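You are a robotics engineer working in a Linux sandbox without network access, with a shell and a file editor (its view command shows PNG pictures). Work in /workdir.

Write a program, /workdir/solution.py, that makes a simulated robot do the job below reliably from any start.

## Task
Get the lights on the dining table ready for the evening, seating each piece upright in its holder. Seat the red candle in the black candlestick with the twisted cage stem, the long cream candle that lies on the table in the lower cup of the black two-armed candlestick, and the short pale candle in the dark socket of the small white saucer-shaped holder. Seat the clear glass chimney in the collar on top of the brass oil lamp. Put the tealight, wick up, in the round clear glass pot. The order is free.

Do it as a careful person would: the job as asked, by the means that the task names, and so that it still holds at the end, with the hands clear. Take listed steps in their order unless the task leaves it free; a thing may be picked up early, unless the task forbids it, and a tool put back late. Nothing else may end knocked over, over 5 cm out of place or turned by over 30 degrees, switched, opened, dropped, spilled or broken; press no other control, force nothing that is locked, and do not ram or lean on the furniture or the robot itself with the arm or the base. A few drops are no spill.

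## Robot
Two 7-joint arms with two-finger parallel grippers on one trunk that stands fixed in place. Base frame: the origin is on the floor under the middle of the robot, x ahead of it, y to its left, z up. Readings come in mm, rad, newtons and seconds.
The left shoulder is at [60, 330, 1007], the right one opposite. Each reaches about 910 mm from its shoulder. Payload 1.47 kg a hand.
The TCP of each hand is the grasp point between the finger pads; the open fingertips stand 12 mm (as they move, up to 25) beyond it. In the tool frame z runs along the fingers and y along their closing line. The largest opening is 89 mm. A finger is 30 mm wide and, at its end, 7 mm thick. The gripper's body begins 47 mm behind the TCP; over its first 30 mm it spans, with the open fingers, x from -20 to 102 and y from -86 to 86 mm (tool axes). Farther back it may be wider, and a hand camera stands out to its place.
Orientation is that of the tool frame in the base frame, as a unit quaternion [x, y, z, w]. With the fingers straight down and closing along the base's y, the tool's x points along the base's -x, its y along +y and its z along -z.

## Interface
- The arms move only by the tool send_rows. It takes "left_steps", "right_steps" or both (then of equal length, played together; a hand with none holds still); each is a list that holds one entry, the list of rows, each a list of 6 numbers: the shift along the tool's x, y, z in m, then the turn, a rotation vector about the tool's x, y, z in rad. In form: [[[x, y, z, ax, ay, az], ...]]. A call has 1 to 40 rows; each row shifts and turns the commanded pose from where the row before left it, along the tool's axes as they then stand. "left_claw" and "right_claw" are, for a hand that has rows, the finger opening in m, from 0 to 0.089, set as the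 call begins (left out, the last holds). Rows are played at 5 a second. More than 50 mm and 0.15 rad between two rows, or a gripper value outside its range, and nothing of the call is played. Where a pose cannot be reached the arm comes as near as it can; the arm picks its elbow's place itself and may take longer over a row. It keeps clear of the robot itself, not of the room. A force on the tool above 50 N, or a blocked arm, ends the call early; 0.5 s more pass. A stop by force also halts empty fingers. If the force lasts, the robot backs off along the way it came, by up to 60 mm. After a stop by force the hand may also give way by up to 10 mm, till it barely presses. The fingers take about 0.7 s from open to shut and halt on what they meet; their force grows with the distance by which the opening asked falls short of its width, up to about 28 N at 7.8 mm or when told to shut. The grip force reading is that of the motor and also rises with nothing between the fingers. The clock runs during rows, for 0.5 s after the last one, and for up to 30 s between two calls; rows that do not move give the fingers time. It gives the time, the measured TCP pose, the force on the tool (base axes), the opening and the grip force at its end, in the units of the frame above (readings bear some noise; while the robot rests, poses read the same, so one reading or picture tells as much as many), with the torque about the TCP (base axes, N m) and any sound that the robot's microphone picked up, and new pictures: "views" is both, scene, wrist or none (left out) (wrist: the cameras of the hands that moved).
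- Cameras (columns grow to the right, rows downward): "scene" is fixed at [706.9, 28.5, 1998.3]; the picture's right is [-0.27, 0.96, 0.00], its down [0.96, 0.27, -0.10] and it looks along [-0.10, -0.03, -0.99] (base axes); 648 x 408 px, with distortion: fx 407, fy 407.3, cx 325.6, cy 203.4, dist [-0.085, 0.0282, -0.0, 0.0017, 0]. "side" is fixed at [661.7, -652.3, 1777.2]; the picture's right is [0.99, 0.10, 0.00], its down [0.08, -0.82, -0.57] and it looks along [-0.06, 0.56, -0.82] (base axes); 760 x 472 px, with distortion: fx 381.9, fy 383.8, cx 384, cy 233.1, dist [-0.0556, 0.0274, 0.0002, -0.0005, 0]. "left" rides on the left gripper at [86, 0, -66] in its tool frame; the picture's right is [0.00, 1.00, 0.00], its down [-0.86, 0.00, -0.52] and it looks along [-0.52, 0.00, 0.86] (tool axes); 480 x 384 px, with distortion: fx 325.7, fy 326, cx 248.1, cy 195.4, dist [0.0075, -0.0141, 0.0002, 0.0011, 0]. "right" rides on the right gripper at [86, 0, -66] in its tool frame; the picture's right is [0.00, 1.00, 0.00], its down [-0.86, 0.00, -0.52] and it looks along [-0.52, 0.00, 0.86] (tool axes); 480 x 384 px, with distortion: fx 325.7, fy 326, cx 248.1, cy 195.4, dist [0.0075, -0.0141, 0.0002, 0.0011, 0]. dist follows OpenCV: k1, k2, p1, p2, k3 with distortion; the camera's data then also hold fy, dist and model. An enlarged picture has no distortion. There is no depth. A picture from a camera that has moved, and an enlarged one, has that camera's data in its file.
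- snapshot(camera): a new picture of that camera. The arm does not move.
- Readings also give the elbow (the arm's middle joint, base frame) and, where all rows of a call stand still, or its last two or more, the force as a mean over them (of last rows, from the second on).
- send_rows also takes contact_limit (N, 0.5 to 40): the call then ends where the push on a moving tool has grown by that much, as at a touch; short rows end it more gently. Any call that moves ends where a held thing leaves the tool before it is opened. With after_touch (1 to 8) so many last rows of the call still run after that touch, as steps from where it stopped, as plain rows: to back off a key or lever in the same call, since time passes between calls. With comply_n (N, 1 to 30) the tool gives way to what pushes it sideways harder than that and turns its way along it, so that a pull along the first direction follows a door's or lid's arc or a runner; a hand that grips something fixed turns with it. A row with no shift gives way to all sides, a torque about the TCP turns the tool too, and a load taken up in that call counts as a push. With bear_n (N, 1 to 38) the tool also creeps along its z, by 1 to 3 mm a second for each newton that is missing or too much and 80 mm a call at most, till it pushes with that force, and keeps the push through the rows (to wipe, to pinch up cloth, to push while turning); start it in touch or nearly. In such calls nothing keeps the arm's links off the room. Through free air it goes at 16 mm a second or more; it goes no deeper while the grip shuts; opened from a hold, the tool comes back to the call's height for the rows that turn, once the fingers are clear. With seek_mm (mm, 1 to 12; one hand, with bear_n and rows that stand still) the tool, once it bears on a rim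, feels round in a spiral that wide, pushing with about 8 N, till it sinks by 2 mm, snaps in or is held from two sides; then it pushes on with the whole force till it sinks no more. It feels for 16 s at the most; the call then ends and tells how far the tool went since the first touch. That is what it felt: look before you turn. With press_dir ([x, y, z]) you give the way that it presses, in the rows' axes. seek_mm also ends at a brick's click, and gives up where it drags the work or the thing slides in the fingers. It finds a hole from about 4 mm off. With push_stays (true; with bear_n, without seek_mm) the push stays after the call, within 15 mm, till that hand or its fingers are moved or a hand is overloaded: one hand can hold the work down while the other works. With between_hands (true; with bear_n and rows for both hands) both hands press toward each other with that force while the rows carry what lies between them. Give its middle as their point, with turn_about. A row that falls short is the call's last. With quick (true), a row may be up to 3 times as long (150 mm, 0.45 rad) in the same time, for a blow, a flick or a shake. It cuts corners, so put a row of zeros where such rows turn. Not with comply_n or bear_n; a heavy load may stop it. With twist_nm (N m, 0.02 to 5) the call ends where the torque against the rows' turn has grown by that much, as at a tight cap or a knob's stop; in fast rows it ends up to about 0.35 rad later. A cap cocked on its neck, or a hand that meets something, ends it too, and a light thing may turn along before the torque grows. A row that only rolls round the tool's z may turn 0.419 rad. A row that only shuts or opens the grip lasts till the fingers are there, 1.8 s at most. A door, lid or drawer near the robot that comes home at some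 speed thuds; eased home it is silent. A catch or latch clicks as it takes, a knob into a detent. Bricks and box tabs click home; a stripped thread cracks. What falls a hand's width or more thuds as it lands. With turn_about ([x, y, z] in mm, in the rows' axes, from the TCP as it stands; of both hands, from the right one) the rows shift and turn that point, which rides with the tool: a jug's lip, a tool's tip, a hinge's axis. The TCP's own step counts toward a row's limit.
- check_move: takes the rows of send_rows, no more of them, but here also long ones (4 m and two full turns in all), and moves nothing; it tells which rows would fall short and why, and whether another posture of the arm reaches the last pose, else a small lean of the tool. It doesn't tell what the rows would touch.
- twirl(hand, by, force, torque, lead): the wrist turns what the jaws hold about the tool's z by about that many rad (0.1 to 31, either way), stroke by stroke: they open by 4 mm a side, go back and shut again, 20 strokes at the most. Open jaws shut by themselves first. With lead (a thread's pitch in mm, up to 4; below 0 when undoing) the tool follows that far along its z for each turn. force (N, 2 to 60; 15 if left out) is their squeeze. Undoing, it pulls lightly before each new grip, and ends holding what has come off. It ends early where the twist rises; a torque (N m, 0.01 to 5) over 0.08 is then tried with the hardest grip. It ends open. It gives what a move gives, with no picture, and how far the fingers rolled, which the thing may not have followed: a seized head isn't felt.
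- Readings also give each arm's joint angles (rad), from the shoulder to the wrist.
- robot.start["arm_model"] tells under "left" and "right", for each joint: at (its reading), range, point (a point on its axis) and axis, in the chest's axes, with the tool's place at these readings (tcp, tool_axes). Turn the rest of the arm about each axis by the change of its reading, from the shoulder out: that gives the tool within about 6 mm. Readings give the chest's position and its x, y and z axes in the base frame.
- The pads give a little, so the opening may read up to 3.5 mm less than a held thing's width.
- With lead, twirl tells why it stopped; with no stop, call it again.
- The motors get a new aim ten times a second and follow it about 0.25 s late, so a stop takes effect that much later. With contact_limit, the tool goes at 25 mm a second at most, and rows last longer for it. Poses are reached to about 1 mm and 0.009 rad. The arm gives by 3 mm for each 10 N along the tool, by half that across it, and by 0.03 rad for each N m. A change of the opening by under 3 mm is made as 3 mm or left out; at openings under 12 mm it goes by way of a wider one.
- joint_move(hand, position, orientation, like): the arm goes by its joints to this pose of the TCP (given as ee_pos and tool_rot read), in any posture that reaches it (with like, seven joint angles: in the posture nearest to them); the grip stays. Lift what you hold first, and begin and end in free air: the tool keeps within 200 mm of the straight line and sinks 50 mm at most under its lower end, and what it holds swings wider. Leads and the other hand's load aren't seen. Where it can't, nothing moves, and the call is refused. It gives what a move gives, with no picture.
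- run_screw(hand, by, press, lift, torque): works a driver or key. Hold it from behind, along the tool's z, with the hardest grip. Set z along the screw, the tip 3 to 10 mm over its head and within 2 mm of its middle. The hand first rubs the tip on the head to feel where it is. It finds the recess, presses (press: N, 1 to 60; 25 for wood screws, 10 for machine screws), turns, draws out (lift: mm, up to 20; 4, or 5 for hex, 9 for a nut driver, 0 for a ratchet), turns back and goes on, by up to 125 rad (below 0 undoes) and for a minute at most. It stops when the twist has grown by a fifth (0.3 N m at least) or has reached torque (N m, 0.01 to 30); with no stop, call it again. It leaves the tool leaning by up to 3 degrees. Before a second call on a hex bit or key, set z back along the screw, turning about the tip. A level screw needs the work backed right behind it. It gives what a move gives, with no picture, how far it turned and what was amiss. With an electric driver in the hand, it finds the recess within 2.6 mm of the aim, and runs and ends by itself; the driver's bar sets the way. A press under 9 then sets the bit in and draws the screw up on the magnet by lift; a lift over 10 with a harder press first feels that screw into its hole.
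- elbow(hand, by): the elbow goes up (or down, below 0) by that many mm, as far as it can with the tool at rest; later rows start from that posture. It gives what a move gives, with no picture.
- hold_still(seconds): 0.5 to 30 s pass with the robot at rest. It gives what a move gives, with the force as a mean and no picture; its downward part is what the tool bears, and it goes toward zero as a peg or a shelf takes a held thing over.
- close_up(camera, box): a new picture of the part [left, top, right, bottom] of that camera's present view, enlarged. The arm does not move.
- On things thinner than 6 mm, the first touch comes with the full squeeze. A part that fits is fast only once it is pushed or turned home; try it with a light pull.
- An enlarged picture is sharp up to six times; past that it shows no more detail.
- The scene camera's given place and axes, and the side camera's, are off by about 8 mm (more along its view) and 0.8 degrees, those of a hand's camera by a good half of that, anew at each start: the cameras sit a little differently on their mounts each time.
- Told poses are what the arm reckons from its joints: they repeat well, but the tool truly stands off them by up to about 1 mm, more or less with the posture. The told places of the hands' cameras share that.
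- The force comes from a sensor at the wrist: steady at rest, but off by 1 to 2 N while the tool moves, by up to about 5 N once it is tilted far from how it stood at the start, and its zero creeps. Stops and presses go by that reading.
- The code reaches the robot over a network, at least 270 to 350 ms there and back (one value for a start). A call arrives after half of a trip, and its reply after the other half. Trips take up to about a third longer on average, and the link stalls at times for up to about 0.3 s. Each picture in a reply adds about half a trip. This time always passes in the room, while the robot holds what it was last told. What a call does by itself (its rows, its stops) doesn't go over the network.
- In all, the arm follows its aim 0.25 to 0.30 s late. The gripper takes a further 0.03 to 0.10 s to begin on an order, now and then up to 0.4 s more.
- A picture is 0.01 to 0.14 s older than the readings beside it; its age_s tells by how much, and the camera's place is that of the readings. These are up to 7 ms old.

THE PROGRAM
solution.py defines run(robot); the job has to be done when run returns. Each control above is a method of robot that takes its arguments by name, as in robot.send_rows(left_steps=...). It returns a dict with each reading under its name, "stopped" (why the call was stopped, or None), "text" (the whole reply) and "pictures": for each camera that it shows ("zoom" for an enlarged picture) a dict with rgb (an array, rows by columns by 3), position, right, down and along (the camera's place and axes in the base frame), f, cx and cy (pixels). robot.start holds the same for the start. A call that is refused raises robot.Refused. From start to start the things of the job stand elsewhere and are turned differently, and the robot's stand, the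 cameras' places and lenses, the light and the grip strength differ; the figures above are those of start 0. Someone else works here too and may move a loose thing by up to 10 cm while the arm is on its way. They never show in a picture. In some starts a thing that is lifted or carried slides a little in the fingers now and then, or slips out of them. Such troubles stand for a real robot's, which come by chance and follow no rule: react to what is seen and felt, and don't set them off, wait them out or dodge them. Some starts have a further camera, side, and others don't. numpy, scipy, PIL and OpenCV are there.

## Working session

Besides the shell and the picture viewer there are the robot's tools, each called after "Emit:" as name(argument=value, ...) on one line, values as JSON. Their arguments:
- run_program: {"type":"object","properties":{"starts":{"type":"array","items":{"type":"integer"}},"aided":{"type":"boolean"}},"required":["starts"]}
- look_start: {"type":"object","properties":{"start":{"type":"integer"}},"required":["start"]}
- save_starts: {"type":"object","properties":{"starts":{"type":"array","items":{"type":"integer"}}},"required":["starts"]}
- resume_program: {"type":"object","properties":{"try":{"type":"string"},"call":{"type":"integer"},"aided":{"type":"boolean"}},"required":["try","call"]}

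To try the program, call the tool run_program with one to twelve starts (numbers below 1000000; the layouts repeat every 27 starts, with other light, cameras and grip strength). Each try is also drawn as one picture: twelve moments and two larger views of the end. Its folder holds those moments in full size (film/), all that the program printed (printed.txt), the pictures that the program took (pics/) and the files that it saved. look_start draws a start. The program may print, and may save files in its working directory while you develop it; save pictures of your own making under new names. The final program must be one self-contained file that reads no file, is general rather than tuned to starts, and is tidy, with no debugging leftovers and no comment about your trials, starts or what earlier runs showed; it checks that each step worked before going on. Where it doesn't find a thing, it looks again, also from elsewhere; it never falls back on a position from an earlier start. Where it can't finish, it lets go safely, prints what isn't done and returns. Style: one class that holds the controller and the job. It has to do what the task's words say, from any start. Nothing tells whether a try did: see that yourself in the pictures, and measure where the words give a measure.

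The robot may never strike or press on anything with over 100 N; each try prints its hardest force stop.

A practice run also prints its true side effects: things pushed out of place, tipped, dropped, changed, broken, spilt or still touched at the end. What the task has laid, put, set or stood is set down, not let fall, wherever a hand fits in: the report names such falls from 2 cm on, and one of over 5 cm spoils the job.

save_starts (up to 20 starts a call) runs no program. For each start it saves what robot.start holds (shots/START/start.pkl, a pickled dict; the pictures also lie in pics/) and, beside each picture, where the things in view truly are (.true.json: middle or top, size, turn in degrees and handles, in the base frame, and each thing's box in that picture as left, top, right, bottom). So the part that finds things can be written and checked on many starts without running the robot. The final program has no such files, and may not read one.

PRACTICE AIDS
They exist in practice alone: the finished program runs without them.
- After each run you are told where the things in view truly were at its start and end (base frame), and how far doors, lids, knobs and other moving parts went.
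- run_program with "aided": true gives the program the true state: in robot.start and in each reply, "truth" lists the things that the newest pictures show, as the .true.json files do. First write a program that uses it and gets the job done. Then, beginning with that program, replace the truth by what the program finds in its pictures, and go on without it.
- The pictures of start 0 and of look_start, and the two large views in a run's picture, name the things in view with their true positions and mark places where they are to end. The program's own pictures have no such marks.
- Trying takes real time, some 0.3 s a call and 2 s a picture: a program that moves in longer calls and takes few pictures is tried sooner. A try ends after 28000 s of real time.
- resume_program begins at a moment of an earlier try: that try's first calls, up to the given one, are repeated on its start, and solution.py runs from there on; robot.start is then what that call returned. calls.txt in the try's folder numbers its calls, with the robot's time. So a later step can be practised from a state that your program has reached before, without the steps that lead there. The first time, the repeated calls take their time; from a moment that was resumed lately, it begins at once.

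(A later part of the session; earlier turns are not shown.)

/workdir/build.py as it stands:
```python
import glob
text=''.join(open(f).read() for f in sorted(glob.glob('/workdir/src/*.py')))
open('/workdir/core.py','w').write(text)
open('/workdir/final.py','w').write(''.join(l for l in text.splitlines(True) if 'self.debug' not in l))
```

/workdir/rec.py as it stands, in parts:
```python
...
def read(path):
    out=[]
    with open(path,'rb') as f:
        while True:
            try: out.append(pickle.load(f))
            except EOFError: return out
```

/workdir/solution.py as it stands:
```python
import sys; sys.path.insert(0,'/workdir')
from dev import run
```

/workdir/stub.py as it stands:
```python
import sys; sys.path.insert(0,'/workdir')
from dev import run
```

```bash
cd /workdir; for s in 1000 1001 1002; do echo == $s; cat runs/032_start$s/dev.txt | cut -c1-220; done
```

```text
== 1000
[30 51s] looked 759.4 514.0 missing set()
[32 51s] direct chimney (np.float64(0.92), 'left')
[32 51s] take chimney left 42.0 120 -90.0 [-0.12  0.4   0.09  1.92  0.94  1.1   0.96]
[37 88s]  relocate chimney False [0.95 1.93] (array([-0.1,  0.7, -0.6]), 0)
[39 93s]  relocate chimney False [0.62 0.86] (array([-0.1,  0.3, -0.6]), 0)
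[43 105s]  took True 48.1
[43 105s] lay down left
[47 119s]   stopped send_rows stopped in row 31 (left hand): the force on the tool changed by as much as 
[49 122s]   TRUTH moved chimney [ 659. -260.  788.] [ 655. -261.  786.] 93 134.0
[53 130s] ---- toppled (array([ 655., -261.,  786.]), 93, 134.0)
[81 175s] looked 759.4 514.0 missing set()
[83 175s] direct chimney (np.float64(2.21), 'right')
[83 175s] take chimney right 42.0 120 0.0 [ 0.19  0.54  0.18  1.99 -1.36  0.78  2.23]
[88 208s]  relocate chimney False [0.73 1.95] (array([ 0.3,  0.7, -0.6]), 93)
[90 215s]  relocate chimney False [0.91 0.79] (array([-0.6,  1.1, -0.6]), 93)
[94 224s]  took True 48.4
[99 228s]  relocate lamp False [0.67 2.33] (array([-0.5,  0.2, -0.6]), 0)
[103 237s]  measure True [0.38 0.36 0.37 0.26] 0.56 [-0.53 -0.37  0.02] [ 0.03 -1.3   0.95] | off [-2.14 -0.84 39.14] err [-1.5  0.2  1.5] 1 [-0.5 -1.1  0.3]
[106 244s]  measure True [0.42 0.43 0.18 0.14] 0.52 [-0.1   0.38  0.  ] [0.26 0.64 0.66] | off [ 0.43 -0.36 25.56] err [-0.9  0.3  1.6] 0 [-0.2 -0.5  1. ]
[108 255s]   stopped send_rows stopped in row 22 (right hand): the force on the tool changed by as much as
[108 255s]  lower 1.1 [0.0, 0.2, 0.4]
[113 261s]  in_holder chimney True 0.58 1.9 [1.02 0.33 1.55] [-0. -0.] (array([741.,  50., 985.]), 0, -135.0)
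== 1001
[30 50s] looked 759.4 516.0 missing set()
[32 50s] direct chimney (np.float64(1.03), 'left')
[32 50s] take chimney left 42.0 120 -75.0 [0.09 0.6  0.05 1.64 1.07 0.86 1.24]
[37 86s]  relocate chimney False [0.98 1.56] (array([-0.8, -1.7, -0.6]), 0)
[39 92s]  relocate chimney False [0.67 0.59] (array([-1.1, -2.5, -0.6]), 0)
[43 103s]  took True 48.4
[43 103s] lay down left
== 1002
[30 51s] looked 758.8 566.0 missing set()
[32 51s] direct chimney (np.float64(1.1), 'left')
[32 51s] take chimney left 42.0 120 -60.0 [0.05 0.57 0.05 1.7  1.17 0.7  1.29]
[37 88s]  relocate chimney False [0.9  1.97] (array([-0.5, -1.9, -1.2]), 0)
[39 94s]  relocate chimney False [0.61 0.88] (array([-0.7, -1.8, -1.2]), 0)
[43 105s]  took True 44.9
[43 105s] lay down left
[48 122s]   stopped send_rows stopped in row 32 (left hand): the force on the tool changed by as much as 
[50 125s]   TRUTH moved chimney [ 710. -259.  791.] [ 705. -263.  786.] 92 -138.0
[54 133s] ---- toppled (array([ 705., -263.,  786.]), 92, -138.0)
[82 177s] looked 758.8 566.0 missing set()
[84 177s] direct chimney (np.float64(1.38), 'right')
[84 177s] take chimney right 42.0 120 0.0 [ 0.21  0.65  0.12  1.8  -1.29  0.77  2.12]
[89 209s]  relocate chimney False [0.68 2.38] (array([ 0.3, -1.1, -1.2]), 92)
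[91 216s]  relocate chimney False [0.91 0.74] (array([-0.7,  0. , -1.2]), 92)
[95 225s]  took True 46.8
[100 229s]  relocate lamp False [0.73 2.24] (array([ 1.3, -0.8, -1.2]), 0)
[104 238s]  measure True [0.46 0.47 0.42 0.35] 0.56 [-0.68 -2.07  0.  ] [-1.26 -1.14  0.9 ] | off [-0.13 -0.32 40.36] err [-0.1 -1.3  1.1] 0 [ 0.1 -1.9 -0.3]
[107 243s]  measure True [0.52 0.51 0.49 0.5 ] 0.57 [-0.23  0.24  0.  ] [-0.14  0.59  0.66] | off [ 0.26 -0.72 25.42] err [ 0.2 -1.   0.8] 0 [-0.1 -1.3  0.4]
[109 254s]   stopped send_rows stopped in row 21 (right hand): the force on the tool changed by as much as
[109 254s]  lower 1.4 [1.3, -0.1, 2.4]
[114 260s]  in_holder chimney True 0.59 1.8 [ 1.31  0.43 -1.83] [-0.01  0.  ] (array([790.,  50., 985.]), 0, 180.0)
```

View /workdir/runs/032_start1000/film.png

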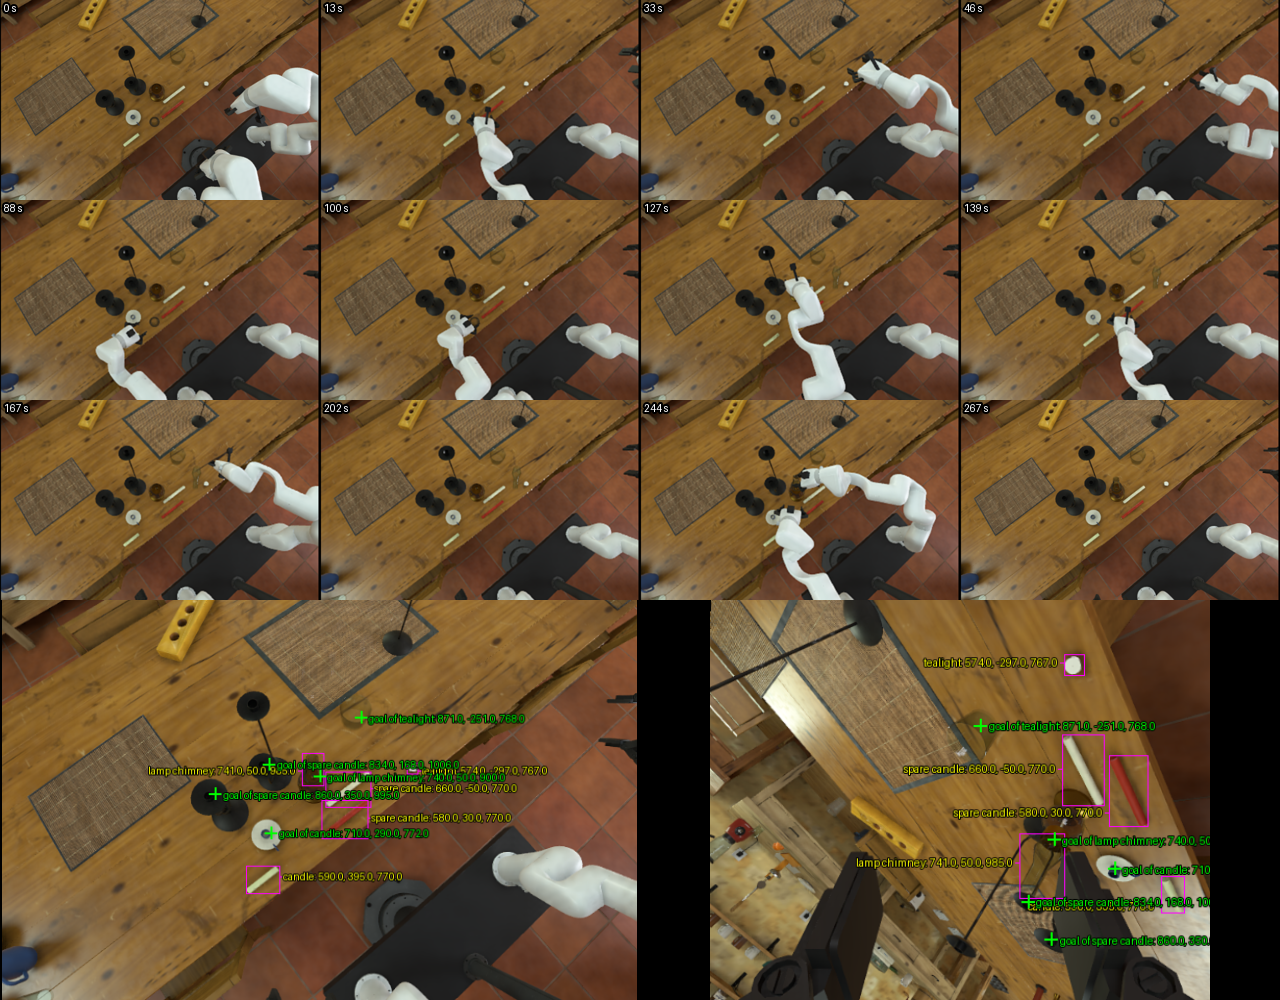

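```bash
cd /workdir && echo Dev > mode.txt; cp stub.py solution.py
```

```text
(no output)
```

Emit:
run_program(starts=[125,126,129,123], aided=true)

```text
start 125: the program ran to its end; ended at 487 s after 227 calls; force stops 0; side effects: none; picture: runs/033_start125/film.png
truly, at the start (base frame, mm): spare candle middle [630.0, 30.0, 770.0], turned 180.0 degrees; twisted candlestick socket top [910.0, 350.0, 995.0], turned 180.0 degrees; spare candle middle [710.0, -50.0, 770.0], turned 180.0 degrees; twin candlestick low socket top [884.0, 167.0, 1006.0], turned 180.0 degrees; candle middle [640.0, 395.0, 770.0], turned 180.0 degrees; chamberstick socket top [760.0, 290.0, 772.0], turned 120.0 degrees; lamp chimney middle [659.0, 182.0, 845.0], turned -68.0 degrees; lamp gallery top [790.0, 50.0, 900.0], turned 180.0 degrees; tealight middle [697.0, -328.0, 767.0], turned 43.0 degrees; glass pot top [831.0, -229.0, 768.0], turned -74.0 degrees
truly, at the end (base frame, mm): spare candle middle [911.0, 350.0, 1095.0], turned 94.0 degrees; twisted candlestick socket top [910.0, 350.0, 995.0], turned 180.0 degrees; spare candle middle [884.0, 168.0, 1106.0], turned 63.0 degrees; twin candlestick low socket top [884.0, 167.0, 1006.0], turned 180.0 degrees; candle middle [760.0, 290.0, 837.0], turned 39.0 degrees; chamberstick socket top [760.0, 290.0, 772.0], turned 120.0 degrees; lamp chimney middle [790.0, 50.0, 985.0], turned -24.0 degrees; lamp gallery top [790.0, 50.0, 900.0], turned 180.0 degrees; tealight middle [839.0, -228.0, 775.0], turned 49.0 degrees; glass pot top [830.0, -230.0, 768.0], turned -74.0 degrees
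truly, parts that move: lamp wick wheel turns from 0 (shut) to 90 (open) degrees: 0 at the start, 0 to 0 on the way, 0 at the end
All five pieces are seated.

start 126: the program ran to its end; ended at 459 s after 220 calls; force stops 0; side effects: none; picture: runs/033_start126/film.png
truly, at the start (base frame, mm): spare candle middle [580.0, -20.0, 770.0], turned 180.0 degrees; twisted candlestick socket top [860.0, 300.0, 995.0], turned 180.0 degrees; spare candle middle [660.0, -100.0, 770.0], turned 180.0 degrees; twin candlestick low socket top [834.0, 118.0, 1006.0], turned 180.0 degrees; candle middle [590.0, 345.0, 770.0], turned 180.0 degrees; chamberstick socket top [710.0, 240.0, 772.0], turned 120.0 degrees; lamp chimney middle [701.0, 110.0, 845.0], turned 10.0 degrees; lamp gallery top [740.0, 0.0, 900.0], turned 180.0 degrees; tealight middle [557.0, -351.0, 767.0], turned -51.0 degrees; glass pot top [807.0, -389.0, 768.0], turned -150.0 degrees
truly, at the end (base frame, mm): spare candle middle [861.0, 300.0, 1095.0], turned 72.0 degrees; twisted candlestick socket top [860.0, 300.0, 995.0], turned 180.0 degrees; spare candle middle [834.0, 118.0, 1106.0], turned 58.0 degrees; twin candlestick low socket top [834.0, 118.0, 1006.0], turned 180.0 degrees; candle middle [710.0, 239.0, 837.0], turned 34.0 degrees; chamberstick socket top [710.0, 240.0, 772.0], turned 120.0 degrees; lamp chimney middle [742.0, 1.0, 985.0], turned 40.0 degrees; lamp gallery top [740.0, 0.0, 900.0], turned 180.0 degrees; tealight middle [815.0, -391.0, 775.0], turned 12.0 degrees; glass pot top [806.0, -391.0, 768.0], turned -150.0 degrees
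truly, parts that move: lamp wick wheel turns from 0 (shut) to 90 (open) degrees: 0 at the start, 0 to 0 on the way, 0 at the end
All five pieces are seated.

start 129: the program ran to its end; ended at 464 s after 219 calls; force stops 0; side effects: none; picture: runs/033_start129/film.png
truly, at the start (base frame, mm): spare candle middle [580.0, -70.0, 770.0], turned -180.0 degrees; twisted candlestick socket top [860.0, 250.0, 995.0], turned -180.0 degrees; spare candle middle [660.0, -150.0, 770.0], turned -180.0 degrees; twin candlestick low socket top [834.0, 68.0, 1006.0], turned 180.0 degrees; candle middle [590.0, 295.0, 770.0], turned -180.0 degrees; chamberstick socket top [710.0, 190.0, 772.0], turned 120.0 degrees; lamp chimney middle [724.0, 69.0, 845.0], turned -33.0 degrees; lamp gallery top [740.0, -50.0, 900.0], turned 180.0 degrees; tealight middle [585.0, -456.0, 767.0], turned -55.0 degrees; glass pot top [844.0, -292.0, 768.0], turned 132.0 degrees
truly, at the end (base frame, mm): spare candle middle [860.0, 250.0, 1095.0], turned 68.0 degrees; twisted candlestick socket top [860.0, 250.0, 995.0], turned -180.0 degrees; spare candle middle [834.0, 68.0, 1106.0], turned 56.0 degrees; twin candlestick low socket top [834.0, 68.0, 1006.0], turned -180.0 degrees; candle middle [710.0, 191.0, 837.0], turned 30.0 degrees; chamberstick socket top [710.0, 190.0, 772.0], turned 120.0 degrees; lamp chimney middle [741.0, -50.0, 985.0], turned -16.0 degrees; lamp gallery top [740.0, -50.0, 900.0], turned -180.0 degrees; tealight middle [850.0, -290.0, 775.0], turned 27.0 degrees; glass pot top [843.0, -291.0, 768.0], turned 131.0 degrees
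truly, parts that move: lamp wick wheel turns from 0 (shut) to 90 (open) degrees: 0 at the start, 0 to 0 on the way, 0 at the end
All five pieces are seated.

start 123: the program ran to its end; ended at 594 s after 296 calls; force stops 0; side effects: none; picture: runs/033_start123/film.png
truly, at the start (base frame, mm): spare candle middle [580.0, -120.0, 770.0], turned -180.0 degrees; twisted candlestick socket top [860.0, 200.0, 995.0], turned -180.0 degrees; spare candle middle [660.0, -200.0, 770.0], turned -180.0 degrees; twin candlestick low socket top [834.0, 18.0, 1006.0], turned 180.0 degrees; candle middle [590.0, 245.0, 770.0], turned -180.0 degrees; chamberstick socket top [710.0, 140.0, 772.0], turned 120.0 degrees; lamp chimney middle [588.0, 71.0, 845.0], turned -171.0 degrees; lamp gallery top [740.0, -100.0, 900.0], turned 180.0 degrees; tealight middle [646.0, -440.0, 767.0], turned 7.0 degrees; glass pot top [947.0, -209.0, 768.0], turned -4.0 degrees
truly, at the end (base frame, mm): spare candle middle [860.0, 201.0, 1095.0], turned 77.0 degrees; twisted candlestick socket top [860.0, 200.0, 995.0], turned -180.0 degrees; spare candle middle [833.0, 18.0, 1106.0], turned 57.0 degrees; twin candlestick low socket top [834.0, 18.0, 1006.0], turned 180.0 degrees; candle middle [710.0, 141.0, 837.0], turned 17.0 degrees; chamberstick socket top [710.0, 140.0, 772.0], turned 120.0 degrees; lamp chimney middle [739.0, -101.0, 985.0], turned 139.0 degrees; lamp gallery top [740.0, -100.0, 900.0], turned -180.0 degrees; tealight middle [925.0, -205.0, 775.0], turned 113.0 degrees; glass pot top [912.0, -212.0, 768.0], turned -8.0 degrees
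truly, parts that move: lamp wick wheel turns from 0 (shut) to 90 (open) degrees: 0 at the start, 0 to 0 on the way, 0 at the end
Setback: the short candle slipped out of the fingers
All five pieces are seated.
```

```bash
cd /workdir; for s in 125 129 123; do echo == $s; grep -v "relocate.*False" runs/033_start$s/dev.txt | grep -v "stopped send" | cut -c1-200; done
```

```text
== 125
[30 52s] looked 758.8 564.0 missing set()
[32 52s] direct chimney (np.float64(1.06), 'left')
[32 52s] take chimney left 42.0 120 -75.0 [-0.11  0.49  0.15  1.81  1.03  0.89  1.14]
[43 108s]  took True 47.1
[51 121s]  measure True [0.55 0.54 0.54 0.54] 0.48 [-3.62 -2.4   0.  ] [-2.1   1.41  0.95] | off [ 0.14  0.86 91.59] err [0.6 0.8 2.4] 1 [ 0.5  1.4 -0.2]
[54 130s]  measure True [0.43 0.46 0.49 0.4 ] 0.56 [ 0.86 -3.75 -0.05] [-0.49  0.26  2.75] | off [ 2.04 -0.96 22.58] err [-0.8  2.   1. ] 0 [0.  1.7 2.5]
[58 137s]  measure True [0.43 0.39 0.42 0.42] 0.6 [-0.87  3.41  0.05] [ 0.4  -0.34 -0.24] | off [-2.99  1.18 26.27] err [0.7 1.3 2.5] 2 [0.4 1.4 2.3]
[61 143s]  measure True [0.55 0.52 0.51 0.54] 0.58 [0.07 0.2  0.  ] [ 0.13 -0.4  -0.39] | off [-0.46 -0.09 26.35] err [0.6 1.1 2.2] 0 [0.6 1.  1.9]
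[63 155s]  lower 0.6 [-0.6, 1.1, 1.2]
[68 161s]  in_holder chimney True 0.59 1.9 [0.47 0.54 1.13] [-0.  0.] (array([790.,  50., 985.]), 0, -24.0)
[72 169s] direct short candle (np.float64(1.83), 'left')
[72 169s] take short candle left 35.0 75 0.0 [-0.44  0.78  0.13  1.49  0.53  1.16 -2.2 ]
[83 194s]  took True 22.1
[93 214s]  measure True [0.99 0.99 0.79 0.99] 0.89 [-1.28  0.18  0.  ] [-0.81  0.57  2.17] | off [ 0.23  0.1  50.67] err [ 2.4 -0.7  0.7] 0 [ 2.2 -0.5  1. ]
[96 219s]  measure True [0.98 0.98 0.99 0.99] 0.91 [ 0.19 -0.18  0.  ] [-0.19  0.18  0.06] | off [-0.89  0.09 32.37] err [ 1.6 -0.2  0.4] 1 [ 2.  -0.3  1. ]
[98 230s]  lower -0.8 [-0.6, 0.9, 0.8]
[103 236s]  in_holder short candle True 0.98 1.7 [-0.49  2.25 -1.99] [-0. -0.] (array([760., 290., 837.]), 0, 39.0)
[108 246s] direct red candle (np.float64(1.54), 'left')
[108 246s] take red candle left 35.0 75 0.0 [ 0.26  0.73  0.13  1.63  0.78  0.72 -1.82]
[119 268s]  took True 22.1
[132 292s]  measure True [0.85 0.83 0.85 0.63] 0.96 [0.1  2.55 0.04] [-1.01  0.04  2.65] | off [-0.25  0.38 42.87] err [1.5 0.4 1.3] 2 [1.9 0.5 1.5]
[135 297s]  measure True [0.86 0.76 0.78 0.85] 0.96 [0.24 0.08 0.  ] [ 0.15  0.03 -0.23] | off [-0.5  -0.92 25.6 ] err [2.1 0.6 0.8] 0 [2.  0.5 1.2]
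[137 307s]  lower -0.4 [-0.8, 1.3, 1.5]
[142 313s]  in_holder red candle True 0.98 1.9 [-0.56  0.21 -1.95] [0. 0.] (array([ 911.,  350., 1095.]), 0, 94.0)
[146 322s] direct cream candle None
[146 322s] direct cream candle (np.float64(1.43), 'left')
[146 322s] relay (np.float64(2.1), 'right')
[146 322s] take cream candle right -20.0 32.0 180.0 [ 0.19  0.89  0.04  1.28  0.39  0.93 -1.59]
[157 346s]  took True 22.1
[157 346s] lay down right
[165 364s] direct cream candle (np.float64(1.41), 'left')
[165 364s] take cream candle left 35.0 75 0.0 [ 0.18  0.67  0.07  1.72  0.83  0.78 -1.95]
[176 389s]  took True 22.1
[186 407s]  measure True [0.82 0.67 0.82 0.83] 0.8 [ 0.02 -0.    0.  ] [-1.19  0.27  3.91] | off [ 1.23 -0.36 40.58] err [0.8 0.8 1.3] 0 [1.6 1.1 2.7]
[189 412s]  measure True [0.84 0.84 0.84 0.54] 0.81 [-0.51 -0.19  0.  ] [-0.06  0.15 -0.03] | off [-0.38 -0.01 24.7 ] err [1.1 0.1 2.4] 0 [1.5 1.2 2.7]
[191 422s]  lower -0.8 [-0.4, 1.5, 1.3]
[196 428s]  in_holder cream candle True 0.99 1.8 [-1.91  1.37 -4.56] [-0. -0.] (array([ 884.,  168., 1106.]), 0, 63.0)
[200 436s] direct tealight (np.float64(1.69), 'right')
[200 436s] take tealight right 60.0 5 0.0 [ 0.    0.58 -0.    2.03 -0.01  0.01  0.01]
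[211 458s]  took True 36.3
[220 475s]  lower 28.0 [-1.9, 0.4, 1.8]
[222 478s]   TRUTH moved tealight [ 840. -228.  804.] [ 839. -228.  776.] 0 49.0
[226 481s]  in_holder tealight True 0.98 2.4 [ 8.64  0.75 -2.17] [-0.04  0.01] (array([ 839., -228.,  775.]), 0, 49.0)
== 129
[30 53s] looked 760.9 516.0 missing set()
[32 53s] direct chimney (np.float64(1.13), 'left')
[32 53s] take chimney left 42.0 120 -60.0 [0.16 0.63 0.15 1.63 1.13 0.53 1.44]
[43 108s]  took True 42.4
[52 123s]  measure True [0.59 0.58 0.58 0.58] 0.45 [-1.22 -1.23  0.  ] [0.58 1.12 0.57] | off [-2.81 -0.5  90.71] err [ 0.5 -0.2  2.1] 0 [1.  1.4 1.4]
[55 132s]  measure True [0.38 0.38 0.38 0.42] 0.53 [ 0.2   0.02 -0.  ] [-0.21 -0.32 -0.36] | off [ 1.61  0.86 25.98] err [-0.1 -0.1  2. ] 0 [0.8 1.1 1.1]
[57 143s]  lower 0.9 [-0.2, 1.4, -0.7]
[62 149s]  in_holder chimney True 0.78 1.6 [ 1.29 -2.59 -1.22] [-0.01  0.  ] (array([741., -50., 985.]), 0, -16.0)
[66 156s] direct short candle (np.float64(1.22), 'left')
[66 156s] take short candle left 35.0 75 0.0 [-0.06  0.56 -0.14  1.87  0.81  1.03 -2.3 ]
[77 181s]  took True 22.0
[86 201s]  measure True [0.95 0.91 0.78 0.77] 0.9 [-1.25  1.27 -0.  ] [2.12 1.03 0.21] | off [-0.81 -2.05 53.93] err [ 1.1 -0.6 -0. ] 0 [3.1 0.2 1.1]
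[89 206s]  measure True [0.97 0.97 0.97 0.96] 0.93 [0.32 0.22 0.  ] [-2.1  -1.35 -0.18] | off [ 1.2   1.32 32.19] err [ 1.5 -0.9  0.1] 0 [ 1.1 -1.2  0.9]
[91 216s]  lower -0.7 [-0.1, 1.4, -1.1]
[96 222s]  in_holder short candle True 0.98 1.7 [ 0.27  1.3  -2.53] [0. 0.] (array([710., 191., 837.]), 0, 30.0)
[100 229s] direct red candle (np.float64(1.36), 'left')
[100 229s] take red candle left 35.0 75 0.0 [ 0.4   0.73  0.2   1.67  0.77  0.57 -1.67]
[111 251s]  took True 22.0
[121 270s]  measure True [0.78 0.75 0.78 0.78] 0.93 [-1.13  0.41  0.  ] [-1.55  0.53  1.15] | off [ 0.88 -1.14 44.86] err [-0.4 -0.   2.9] 0 [-0.4 -0.1  2. ]
[124 275s]  measure True [0.84 0.83 0.64 0.73] 0.92 [ 0.78  0.46 -0.  ] [ 0.29  0.46 -0.19] | off [ 0.43  0.44 25.06] err [-0.8  0.2  1.9] 0 [-0.1  0.4  1.8]
[126 284s]  lower 0.1 [0.3, 1.3, -1.1]
[131 291s]  in_holder red candle True 0.97 1.8 [-0.91 -0.17 -3.89] [0. 0.] (array([ 860.,  250., 1095.]), 0, 68.0)
[135 298s] direct cream candle None
[135 298s] direct cream candle (np.float64(1.55), 'left')
[135 298s] relay (np.float64(1.8), 'right')
[135 298s] take cream candle right -5.0 32.0 180.0 [ 0.2   0.67 -0.05  1.62  0.16  0.84 -1.52]
[146 322s]  took True 22.0
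[146 322s] lay down right
[154 337s] direct cream candle (np.float64(1.55), 'left')
[154 337s] take cream candle left 35.0 75 0.0 [ 0.58  1.04  0.26  1.17  0.44  0.6  -1.23]
[166 363s]  took True 22.0
[178 382s]  measure True [0.84 0.84 0.71 0.81] 0.88 [0.57 2.27 0.  ] [-0.67  0.92  1.92] | off [ 1.65 -2.56 41.22] err [ 0.7 -0.5  2. ] 0 [ 0.8 -0.3  2.8]
[181 387s]  measure True [0.86 0.82 0.86 0.57] 0.87 [ 0.09 -0.1   0.  ] [-0.12 -0.12 -0.13] | off [ 0.42  0.95 24.74] err [ 1.2 -1.   1.4] 0 [ 0.7 -0.4  2.6]
[183 397s]  lower -1.2 [-0.1, 1.2, -0.8]
[188 403s]  in_holder cream candle True 0.97 1.8 [-2.76  1.34 -0.84] [0. 0.] (array([ 834.,   68., 1106.]), 0, 56.0)
[192 411s] direct tealight (np.float64(1.75), 'right')
[192 411s] take tealight right 60.0 5 -90.0 [-0.11  0.49  0.05  1.96 -0.79  0.82  2.1 ]
[203 434s]  took True 36.0
[212 454s]  lower 26.7 [0.1, -0.5, 0.2]
[214 457s]   TRUTH moved tealight [ 851. -291.  805.] [ 850. -290.  775.] 0 27.0
[218 460s]  in_holder tealight True 0.97 1.4 [ 6.87  0.71 -3.83] [-0.02  0.04] (array([ 850., -290.,  775.]), 0, 27.0)
== 123
[30 51s] looked 759.7 516.0 missing set()
[32 51s] direct chimney (np.float64(0.97), 'right')
[32 51s] take chimney right 42.0 120 90.0 [0.34 0.56 0.16 1.72 1.07 0.76 1.26]
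[43 104s]  took True 44.7
[52 120s]  measure True [0.62 0.62 0.59 0.59] 0.54 [-2.5  -0.37 -0.  ] [ 0.32 -1.67  1.2 ] | off [ 0.55  0.58 92.86] err [-2.   0.2  1.7] 0 [-0.8 -0.1  0.9]
[55 128s]  measure True [0.45 0.46 0.44 0.16] 0.52 [-0.08  0.05 -0.  ] [-0.62  1.37 -0.41] | off [ 1.28 -0.1  26.45] err [-2.4  1.   0.9] 0 [-1.5  1.3  0.5]
[57 139s]  lower 1.5 [-0.3, 2.5, 0.4]
[62 145s]  in_holder chimney True 0.58 1.9 [-0.3  -0.23  0.39] [ 0.   -0.01] (array([ 739., -101.,  985.]), 0, 139.0)
[66 152s] direct short candle (np.float64(1.22), 'left')
[66 152s] take short candle left 35.0 75 0.0 [ 0.    0.54 -0.11  1.91  0.84  0.96 -2.25]
[77 176s]  took True 22.1
[79 181s]   stopped joint_move stopped (left hand): the held thing left the tool; the commanded pose is no
[79 181s] !! short candle the short candle slipped out of the fingers
[108 228s] looked 759.7 516.0 missing set()
[110 228s] direct short candle (np.float64(1.33), 'left')
[110 228s] take short candle left 35.0 75 0.0 [ 0.03  0.37  0.24  2.23 -1.58  0.38  2.  ]
[122 261s]  took True 22.1
[131 277s]  measure True [0.94 0.94 0.94 0.82] 0.88 [-1.29  0.88 -0.04] [-1.36  0.85  1.  ] | off [ 5.07 -2.86 52.91] err [ 1.1 -0.2 -0.4] 2 [ 0.4 -0.4  0.7]
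[134 281s]  measure True [0.93 0.94 0.94 0.93] 0.91 [0.12 0.26 0.  ] [ 0.36 -0.31 -0.81] | off [ 0.53 -0.37 33.12] err [ 1.2 -0.7  0. ] 0 [ 0.8 -0.7 -0.1]
[136 291s]  lower -0.3 [-0.3, -0.6, 1.0]
[141 297s]  in_holder short candle True 0.91 1.8 [-1.57  1.4   0.35] [-0.  0.] (array([710., 141., 837.]), 0, 17.0)
[146 306s] direct red candle (np.float64(1.4), 'left')
[146 306s] take red candle left 35.0 75 0.0 [ 0.46  0.81  0.22  1.55  0.69  0.55 -1.54]
[158 329s]  took True 22.1
[169 348s]  measure True [0.78 0.78 0.7  0.6 ] 0.93 [-0.96  0.25  0.01] [-0.85  0.13  1.17] | off [ 0.61 -0.19 45.95] err [-0.3 -0.2  0.8] 0 [-0.4  0.2  0.9]
[172 352s]  measure True [0.84 0.73 0.73 0.69] 0.87 [1.1  1.22 0.  ] [ 1.17  0.11 -0.57] | off [-0.13 -0.46 25.36] err [ 1.2 -0.4  0.6] 0 [0.8 0.3 0.3]
[174 362s]  lower -0.0 [0.0, -0.4, 0.8]
[179 368s]  in_holder red candle True 0.97 1.8 [-0.87  0.94 -3.2 ] [ 0. -0.] (array([ 860.,  201., 1095.]), 0, 77.0)
[183 375s] direct cream candle None
[183 375s] direct cream candle (np.float64(1.57), 'left')
[183 375s] relay (np.float64(1.74), 'right')
[183 375s] take cream candle right -5.0 32.0 180.0 [ 0.14  0.66 -0.08  1.65  0.18  0.83 -1.61]
[194 398s]  took True 22.1
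[194 398s] lay down right
[202 414s] direct cream candle (np.float64(1.57), 'left')
[202 414s] take cream candle left 35.0 75 0.0 [ 0.58  1.04  0.26  1.17  0.44  0.59 -1.23]
[214 438s]  took True 22.1
[224 456s]  measure True [0.83 0.83 0.73 0.84] 0.84 [-0.63 -0.14  0.  ] [-0.77  0.86  2.5 ] | off [ 0.94 -0.03 41.98] err [-0.8  0.8  1.2] 1 [-0.4  0.6  2.2]
[227 461s]  measure True [0.82 0.82 0.82 0.73] 0.89 [ 0.89  1.27 -0.  ] [ 1.17 -0.84 -0.94] | off [-0.53  0.8  24.24] err [ 0.3 -0.   0.5] 0 [ 0.8 -0.2  1.3]
[229 470s]  lower -1.1 [0.2, -1.0, 0.8]
[234 477s]  in_holder cream candle True 0.94 1.9 [-3.51  1.35 -1.19] [ 0. -0.] (array([ 833.,   18., 1106.]), 0, 57.0)
[238 484s] direct tealight None
[238 484s] direct tealight None
[238 484s] relay None
[246 505s]   TRUTH moved pot [ 947. -209.  768.] [ 942. -208.  769.] 0 -8.0
[247 508s]   TRUTH moved pot [ 942. -208.  769.] [ 912. -212.  774.] 0 -8.0
[248 510s]   TRUTH moved pot [ 912. -212.  774.] [ 912. -212.  769.] 0 -8.0
[257 521s] direct tealight (np.float64(4.33), 'right')
[257 521s] take tealight right 44.0 7 -15.0 [-0.13  0.58  0.01  2.33  0.2  -0.58 -0.07]
[264 535s]   TRUTH moved tealight [ 646. -440.  767.] [ 606. -456.  767.] 0 5.0
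[265 535s]   TRUTH moved tealight [ 606. -456.  767.] [ 598. -459.  767.] 0 4.0
[265 535s]  relocate tealight True [0.69 0.35] (array([ 1. , -0.4,  0.2]), 0)
[266 540s]  took False 54.0
[269 544s] direct tealight (np.float64(4.28), 'right')
[269 544s] take tealight right 44.0 7 -90.0 [-0.    0.6   0.06  1.86 -1.03  1.04  2.33]
[280 565s]  took True 36.3
[289 582s]  lower 36.2 [-0.2, 1.5, 2.3]
[291 585s]   TRUTH moved tealight [ 920. -210.  814.] [ 925. -205.  775.] 0 113.0
[295 588s]  in_holder tealight True 0.96 1.1 [13.42  7.68 -2.56] [-0.03 -0.06] (array([ 925., -205.,  775.]), 0, 113.0)
```

```bash
cd /workdir && python3 build.py && cp final.py solution.py && cp final.py solution_v34.py && rm -rf src_v34 && cp -r src src_v34 && awk 'length>120' final.py; grep -n "debug\|open(\|truth\|imwrite" final.py; python3 -m pyflakes final.py 2>/dev/null; wc -l final.py; python3 -c "import ast;ast.parse(open('solution.py').read())"
```

```text
1725 final.py
```

Emit:
run_program(starts=[135,136,137,138,139,140])

```text
start 135: the program ran to its end; ended at 454 s after 219 calls; force stops 0; side effects: none; picture: runs/034_start135/film.png
truly, at the start (base frame, mm): spare candle middle [580.0, -20.0, 770.0], turned 180.0 degrees; twisted candlestick socket top [860.0, 300.0, 995.0], turned 180.0 degrees; spare candle middle [660.0, -100.0, 770.0], turned 180.0 degrees; twin candlestick low socket top [834.0, 118.0, 1006.0], turned 180.0 degrees; candle middle [590.0, 345.0, 770.0], turned 180.0 degrees; chamberstick socket top [710.0, 240.0, 772.0], turned 120.0 degrees; lamp chimney middle [647.0, 130.0, 845.0], turned -56.0 degrees; lamp gallery top [740.0, 0.0, 900.0], turned 180.0 degrees; tealight middle [764.0, -450.0, 767.0], turned 3.0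 degrees; glass pot top [862.0, -274.0, 768.0], turned 130.0 degrees
truly, at the end (base frame, mm): spare candle middle [860.0, 299.0, 1095.0], turned 81.0 degrees; twisted candlestick socket top [860.0, 300.0, 995.0], turned 180.0 degrees; spare candle middle [833.0, 117.0, 1106.0], turned 59.0 degrees; twin candlestick low socket top [834.0, 118.0, 1006.0], turned 180.0 degrees; candle middle [710.0, 241.0, 837.0], turned 34.0 degrees; chamberstick socket top [710.0, 240.0, 772.0], turned 120.0 degrees; lamp chimney middle [740.0, 1.0, 985.0], turned -20.0 degrees; lamp gallery top [740.0, 0.0, 900.0], turned 180.0 degrees; tealight middle [872.0, -272.0, 775.0], turned 16.0 degrees; glass pot top [861.0, -273.0, 768.0], turned 130.0 degrees
truly, parts that move: lamp wick wheel turns from 0 (shut) to 90 (open) degrees: 0 at the start, 0 to 0 on the way, 0 at the end
All five pieces are seated.

start 136: the program ran to its end; ended at 470 s after 228 calls; force stops 0; side effects: none; picture: runs/034_start136/film.png
truly, at the start (base frame, mm): spare candle middle [580.0, 30.0, 770.0], turned 180.0 degrees; twisted candlestick socket top [860.0, 350.0, 995.0], turned 180.0 degrees; spare candle middle [660.0, -50.0, 770.0], turned 180.0 degrees; twin candlestick low socket top [834.0, 168.0, 1006.0], turned 180.0 degrees; candle middle [590.0, 395.0, 770.0], turned 180.0 degrees; chamberstick socket top [710.0, 290.0, 772.0], turned 120.0 degrees; lamp chimney middle [586.0, 191.0, 845.0], turned 98.0 degrees; lamp gallery top [740.0, 50.0, 900.0], turned 180.0 degrees; tealight middle [574.0, -297.0, 767.0], turned 124.0 degrees; glass pot top [871.0, -251.0, 768.0], turned 97.0 degrees
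truly, at the end (base frame, mm): spare candle middle [860.0, 349.0, 1095.0], turned 90.0 degrees; twisted candlestick socket top [860.0, 350.0, 995.0], turned 180.0 degrees; spare candle middle [834.0, 167.0, 1106.0], turned 62.0 degrees; twin candlestick low socket top [834.0, 168.0, 1006.0], turned 180.0 degrees; candle middle [710.0, 288.0, 837.0], turned 38.0 degrees; chamberstick socket top [710.0, 290.0, 772.0], turned 120.0 degrees; lamp chimney middle [742.0, 50.0, 985.0], turned 143.0 degrees; lamp gallery top [740.0, 50.0, 900.0], turned 180.0 degrees; tealight middle [882.0, -252.0, 775.0], turned 65.0 degrees; glass pot top [871.0, -251.0, 768.0], turned 97.0 degrees
truly, parts that move: lamp wick wheel turns from 0 (shut) to 90 (open) degrees: 0 at the start, 0 to 0 on the way, 0 at the end
All five pieces are seated.

start 137: the program ran to its end; ended at 461 s after 220 calls; force stops 0; side effects: none; picture: runs/034_start137/film.png
truly, at the start (base frame, mm): spare candle middle [580.0, -20.0, 770.0], turned 180.0 degrees; twisted candlestick socket top [860.0, 300.0, 995.0], turned 180.0 degrees; spare candle middle [660.0, -100.0, 770.0], turned 180.0 degrees; twin candlestick low socket top [834.0, 118.0, 1006.0], turned 180.0 degrees; candle middle [590.0, 345.0, 770.0], turned 180.0 degrees; chamberstick socket top [710.0, 240.0, 772.0], turned 120.0 degrees; lamp chimney middle [693.0, 115.0, 845.0], turned -134.0 degrees; lamp gallery top [740.0, 0.0, 900.0], turned 180.0 degrees; tealight middle [599.0, -286.0, 767.0], turned 178.0 degrees; glass pot top [801.0, -354.0, 768.0], turned 9.0 degrees
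truly, at the end (base frame, mm): spare candle middle [860.0, 299.0, 1095.0], turned 72.0 degrees; twisted candlestick socket top [860.0, 300.0, 995.0], turned 180.0 degrees; spare candle middle [834.0, 116.0, 1106.0], turned 59.0 degrees; twin candlestick low socket top [834.0, 118.0, 1006.0], turned 180.0 degrees; candle middle [710.0, 239.0, 837.0], turned 34.0 degrees; chamberstick socket top [710.0, 240.0, 772.0], turned 120.0 degrees; lamp chimney middle [740.0, 1.0, 985.0], turned -109.0 degrees; lamp gallery top [740.0, 0.0, 900.0], turned 180.0 degrees; tealight middle [812.0, -349.0, 775.0], turned 167.0 degrees; glass pot top [801.0, -353.0, 768.0], turned 10.0 degrees
truly, parts that move: lamp wick wheel turns from 0 (shut) to 90 (open) degrees: 0 at the start, 0 to 0 on the way, 0 at the end
All five pieces are seated.

start 138: the program ran to its end; ended at 573 s after 265 calls; force stops 0; side effects: none; picture: runs/034_start138/film.png
truly, at the start (base frame, mm): spare candle middle [630.0, 30.0, 770.0], turned -180.0 degrees; twisted candlestick socket top [910.0, 350.0, 995.0], turned -180.0 degrees; spare candle middle [710.0, -50.0, 770.0], turned -180.0 degrees; twin candlestick low socket top [884.0, 168.0, 1006.0], turned 180.0 degrees; candle middle [640.0, 395.0, 770.0], turned -180.0 degrees; chamberstick socket top [760.0, 290.0, 772.0], turned 120.0 degrees; lamp chimney middle [722.0, 174.0, 845.0], turned 99.0 degrees; lamp gallery top [790.0, 50.0, 900.0], turned 180.0 degrees; tealight middle [857.0, -319.0, 767.0], turned -141.0 degrees; glass pot top [860.0, -210.0, 768.0], turned 180.0 degrees
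truly, at the end (base frame, mm): spare candle middle [911.0, 350.0, 1095.0], turned 90.0 degrees; twisted candlestick socket top [910.0, 350.0, 995.0], turned -180.0 degrees; spare candle middle [885.0, 167.0, 1106.0], turned 63.0 degrees; twin candlestick low socket top [884.0, 168.0, 1006.0], turned -180.0 degrees; candle middle [760.0, 289.0, 837.0], turned 38.0 degrees; chamberstick socket top [760.0, 290.0, 772.0], turned 120.0 degrees; lamp chimney middle [790.0, 50.0, 985.0], turned 119.0 degrees; lamp gallery top [790.0, 50.0, 900.0], turned -180.0 degrees; tealight middle [867.0, -206.0, 775.0], turned -163.0 degrees; glass pot top [860.0, -210.0, 768.0], turned 179.0 degrees
truly, parts that move: lamp wick wheel turns from 0 (shut) to 90 (open) degrees: 0 at the start, 0 to 0 on the way, 0 at the end
Setback: the short candle slipped out of the fingers
All five pieces are seated.

start 139: the program ran to its end; ended at 523 s after 263 calls; force stops 0; side effects: none; picture: runs/034_start139/film.png
truly, at the start (base frame, mm): spare candle middle [580.0, -20.0, 770.0], turned 180.0 degrees; twisted candlestick socket top [860.0, 300.0, 995.0], turned 180.0 degrees; spare candle middle [660.0, -100.0, 770.0], turned 180.0 degrees; twin candlestick low socket top [834.0, 118.0, 1006.0], turned 180.0 degrees; candle middle [590.0, 345.0, 770.0], turned 180.0 degrees; chamberstick socket top [710.0, 240.0, 772.0], turned 120.0 degrees; lamp chimney middle [643.0, 62.0, 845.0], turned 90.0 degrees; lamp gallery top [740.0, 0.0, 900.0], turned 180.0 degrees; tealight middle [809.0, -423.0, 767.0], turned 21.0 degrees; glass pot top [818.0, -257.0, 768.0], turned -10.0 degrees
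truly, at the end (base frame, mm): spare candle middle [860.0, 300.0, 1095.0], turned 81.0 degrees; twisted candlestick socket top [860.0, 300.0, 995.0], turned 180.0 degrees; spare candle middle [834.0, 118.0, 1106.0], turned 53.0 degrees; twin candlestick low socket top [834.0, 118.0, 1006.0], turned 180.0 degrees; candle middle [711.0, 239.0, 837.0], turned 43.0 degrees; chamberstick socket top [710.0, 240.0, 772.0], turned 120.0 degrees; lamp chimney middle [739.0, 0.0, 985.0], turned 122.0 degrees; lamp gallery top [740.0, 0.0, 900.0], turned 180.0 degrees; tealight middle [824.0, -257.0, 775.0], turned 39.0 degrees; glass pot top [818.0, -259.0, 768.0], turned -10.0 degrees
truly, parts that move: lamp wick wheel turns from 0 (shut) to 90 (open) degrees: 0 at the start, 0 to 0 on the way, 0 at the end
Setback: the tealight slipped out of the fingers
All five pieces are seated.

start 140: the program ran to its end; ended at 453 s after 219 calls; force stops 0; side effects: none; picture: runs/034_start140/film.png
truly, at the start (base frame, mm): spare candle middle [580.0, -20.0, 770.0], turned 180.0 degrees; twisted candlestick socket top [860.0, 300.0, 995.0], turned 180.0 degrees; spare candle middle [660.0, -100.0, 770.0], turned 180.0 degrees; twin candlestick low socket top [834.0, 118.0, 1006.0], turned 180.0 degrees; candle middle [590.0, 345.0, 770.0], turned 180.0 degrees; chamberstick socket top [710.0, 240.0, 772.0], turned 120.0 degrees; lamp chimney middle [557.0, 147.0, 845.0], turned -148.0 degrees; lamp gallery top [740.0, 0.0, 900.0], turned 180.0 degrees; tealight middle [715.0, -338.0, 767.0], turned 68.0 degrees; glass pot top [860.0, -372.0, 768.0], turned 170.0 degrees
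truly, at the end (base frame, mm): spare candle middle [860.0, 300.0, 1095.0], turned 62.0 degrees; twisted candlestick socket top [860.0, 300.0, 995.0], turned 180.0 degrees; spare candle middle [834.0, 118.0, 1106.0], turned 55.0 degrees; twin candlestick low socket top [834.0, 118.0, 1006.0], turned 180.0 degrees; candle middle [710.0, 239.0, 837.0], turned 25.0 degrees; chamberstick socket top [710.0, 240.0, 772.0], turned 120.0 degrees; lamp chimney middle [740.0, 0.0, 985.0], turned -100.0 degrees; lamp gallery top [740.0, 0.0, 900.0], turned 180.0 degrees; tealight middle [869.0, -372.0, 775.0], turned 73.0 degrees; glass pot top [860.0, -373.0, 768.0], turned 170.0 degrees
truly, parts that move: lamp wick wheel turns from 0 (shut) to 90 (open) degrees: 0 at the start, 0 to 0 on the way, 0 at the end
All five pieces are seated.
```

View /workdir/runs/034_start139/film.png

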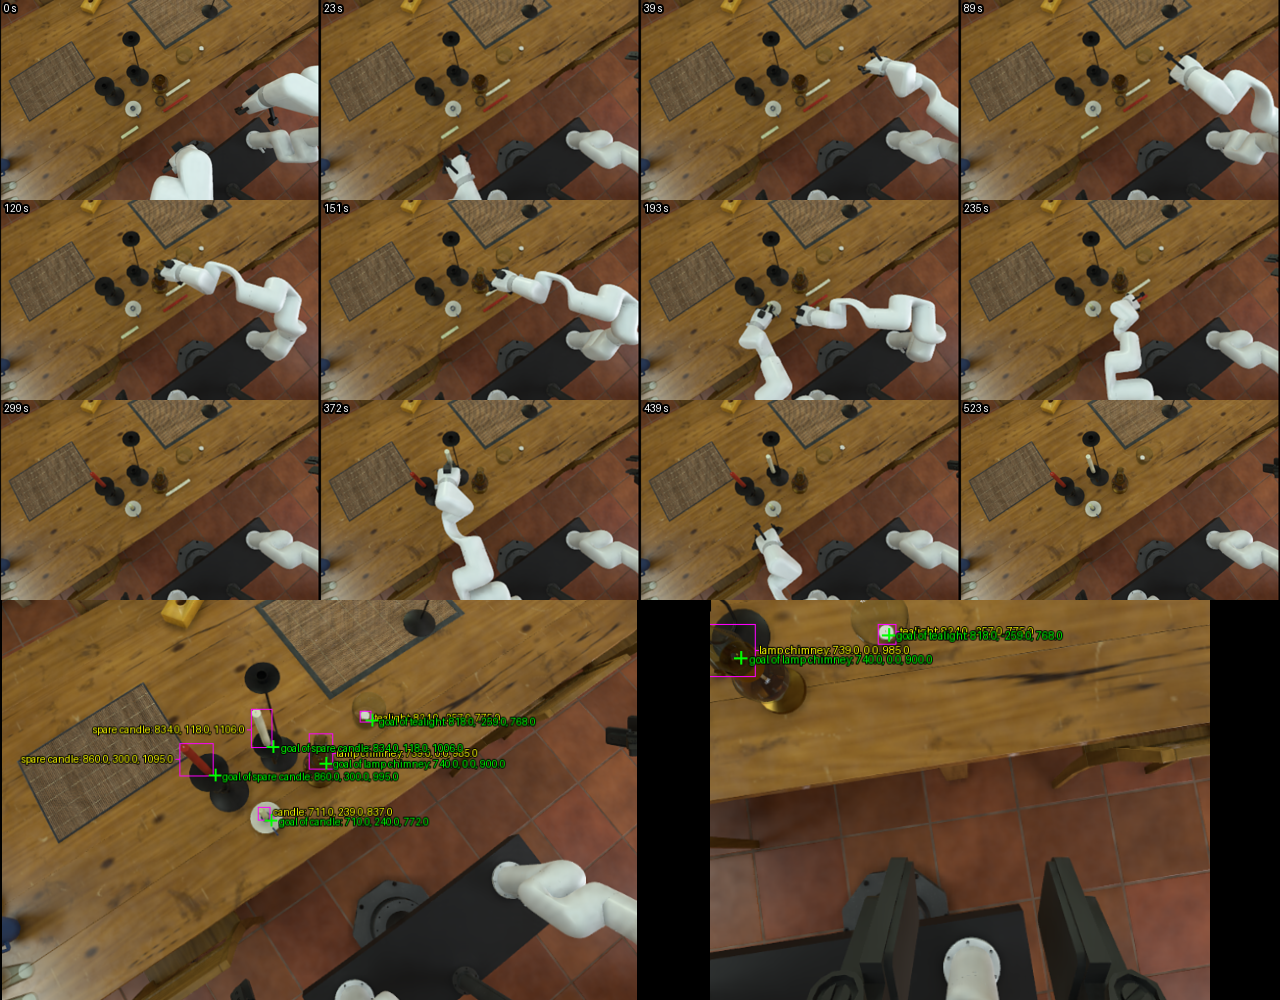

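```bash
cd /workdir; cmp solution.py final.py && echo same; ls runs/034_start139/film; ls runs/034_start139/pics | tail -5
```

```text
same
00_0s.png
01_23s.png
02_39s.png
03_89s.png
04_120s.png
05_151s.png
06_193s.png
07_235s.png
08_299s.png
09_372s.png
10_439s.png
11_523s.png
299_zoom.png
300_zoom.json
300_zoom.png
301_right.json
301_right.png
```

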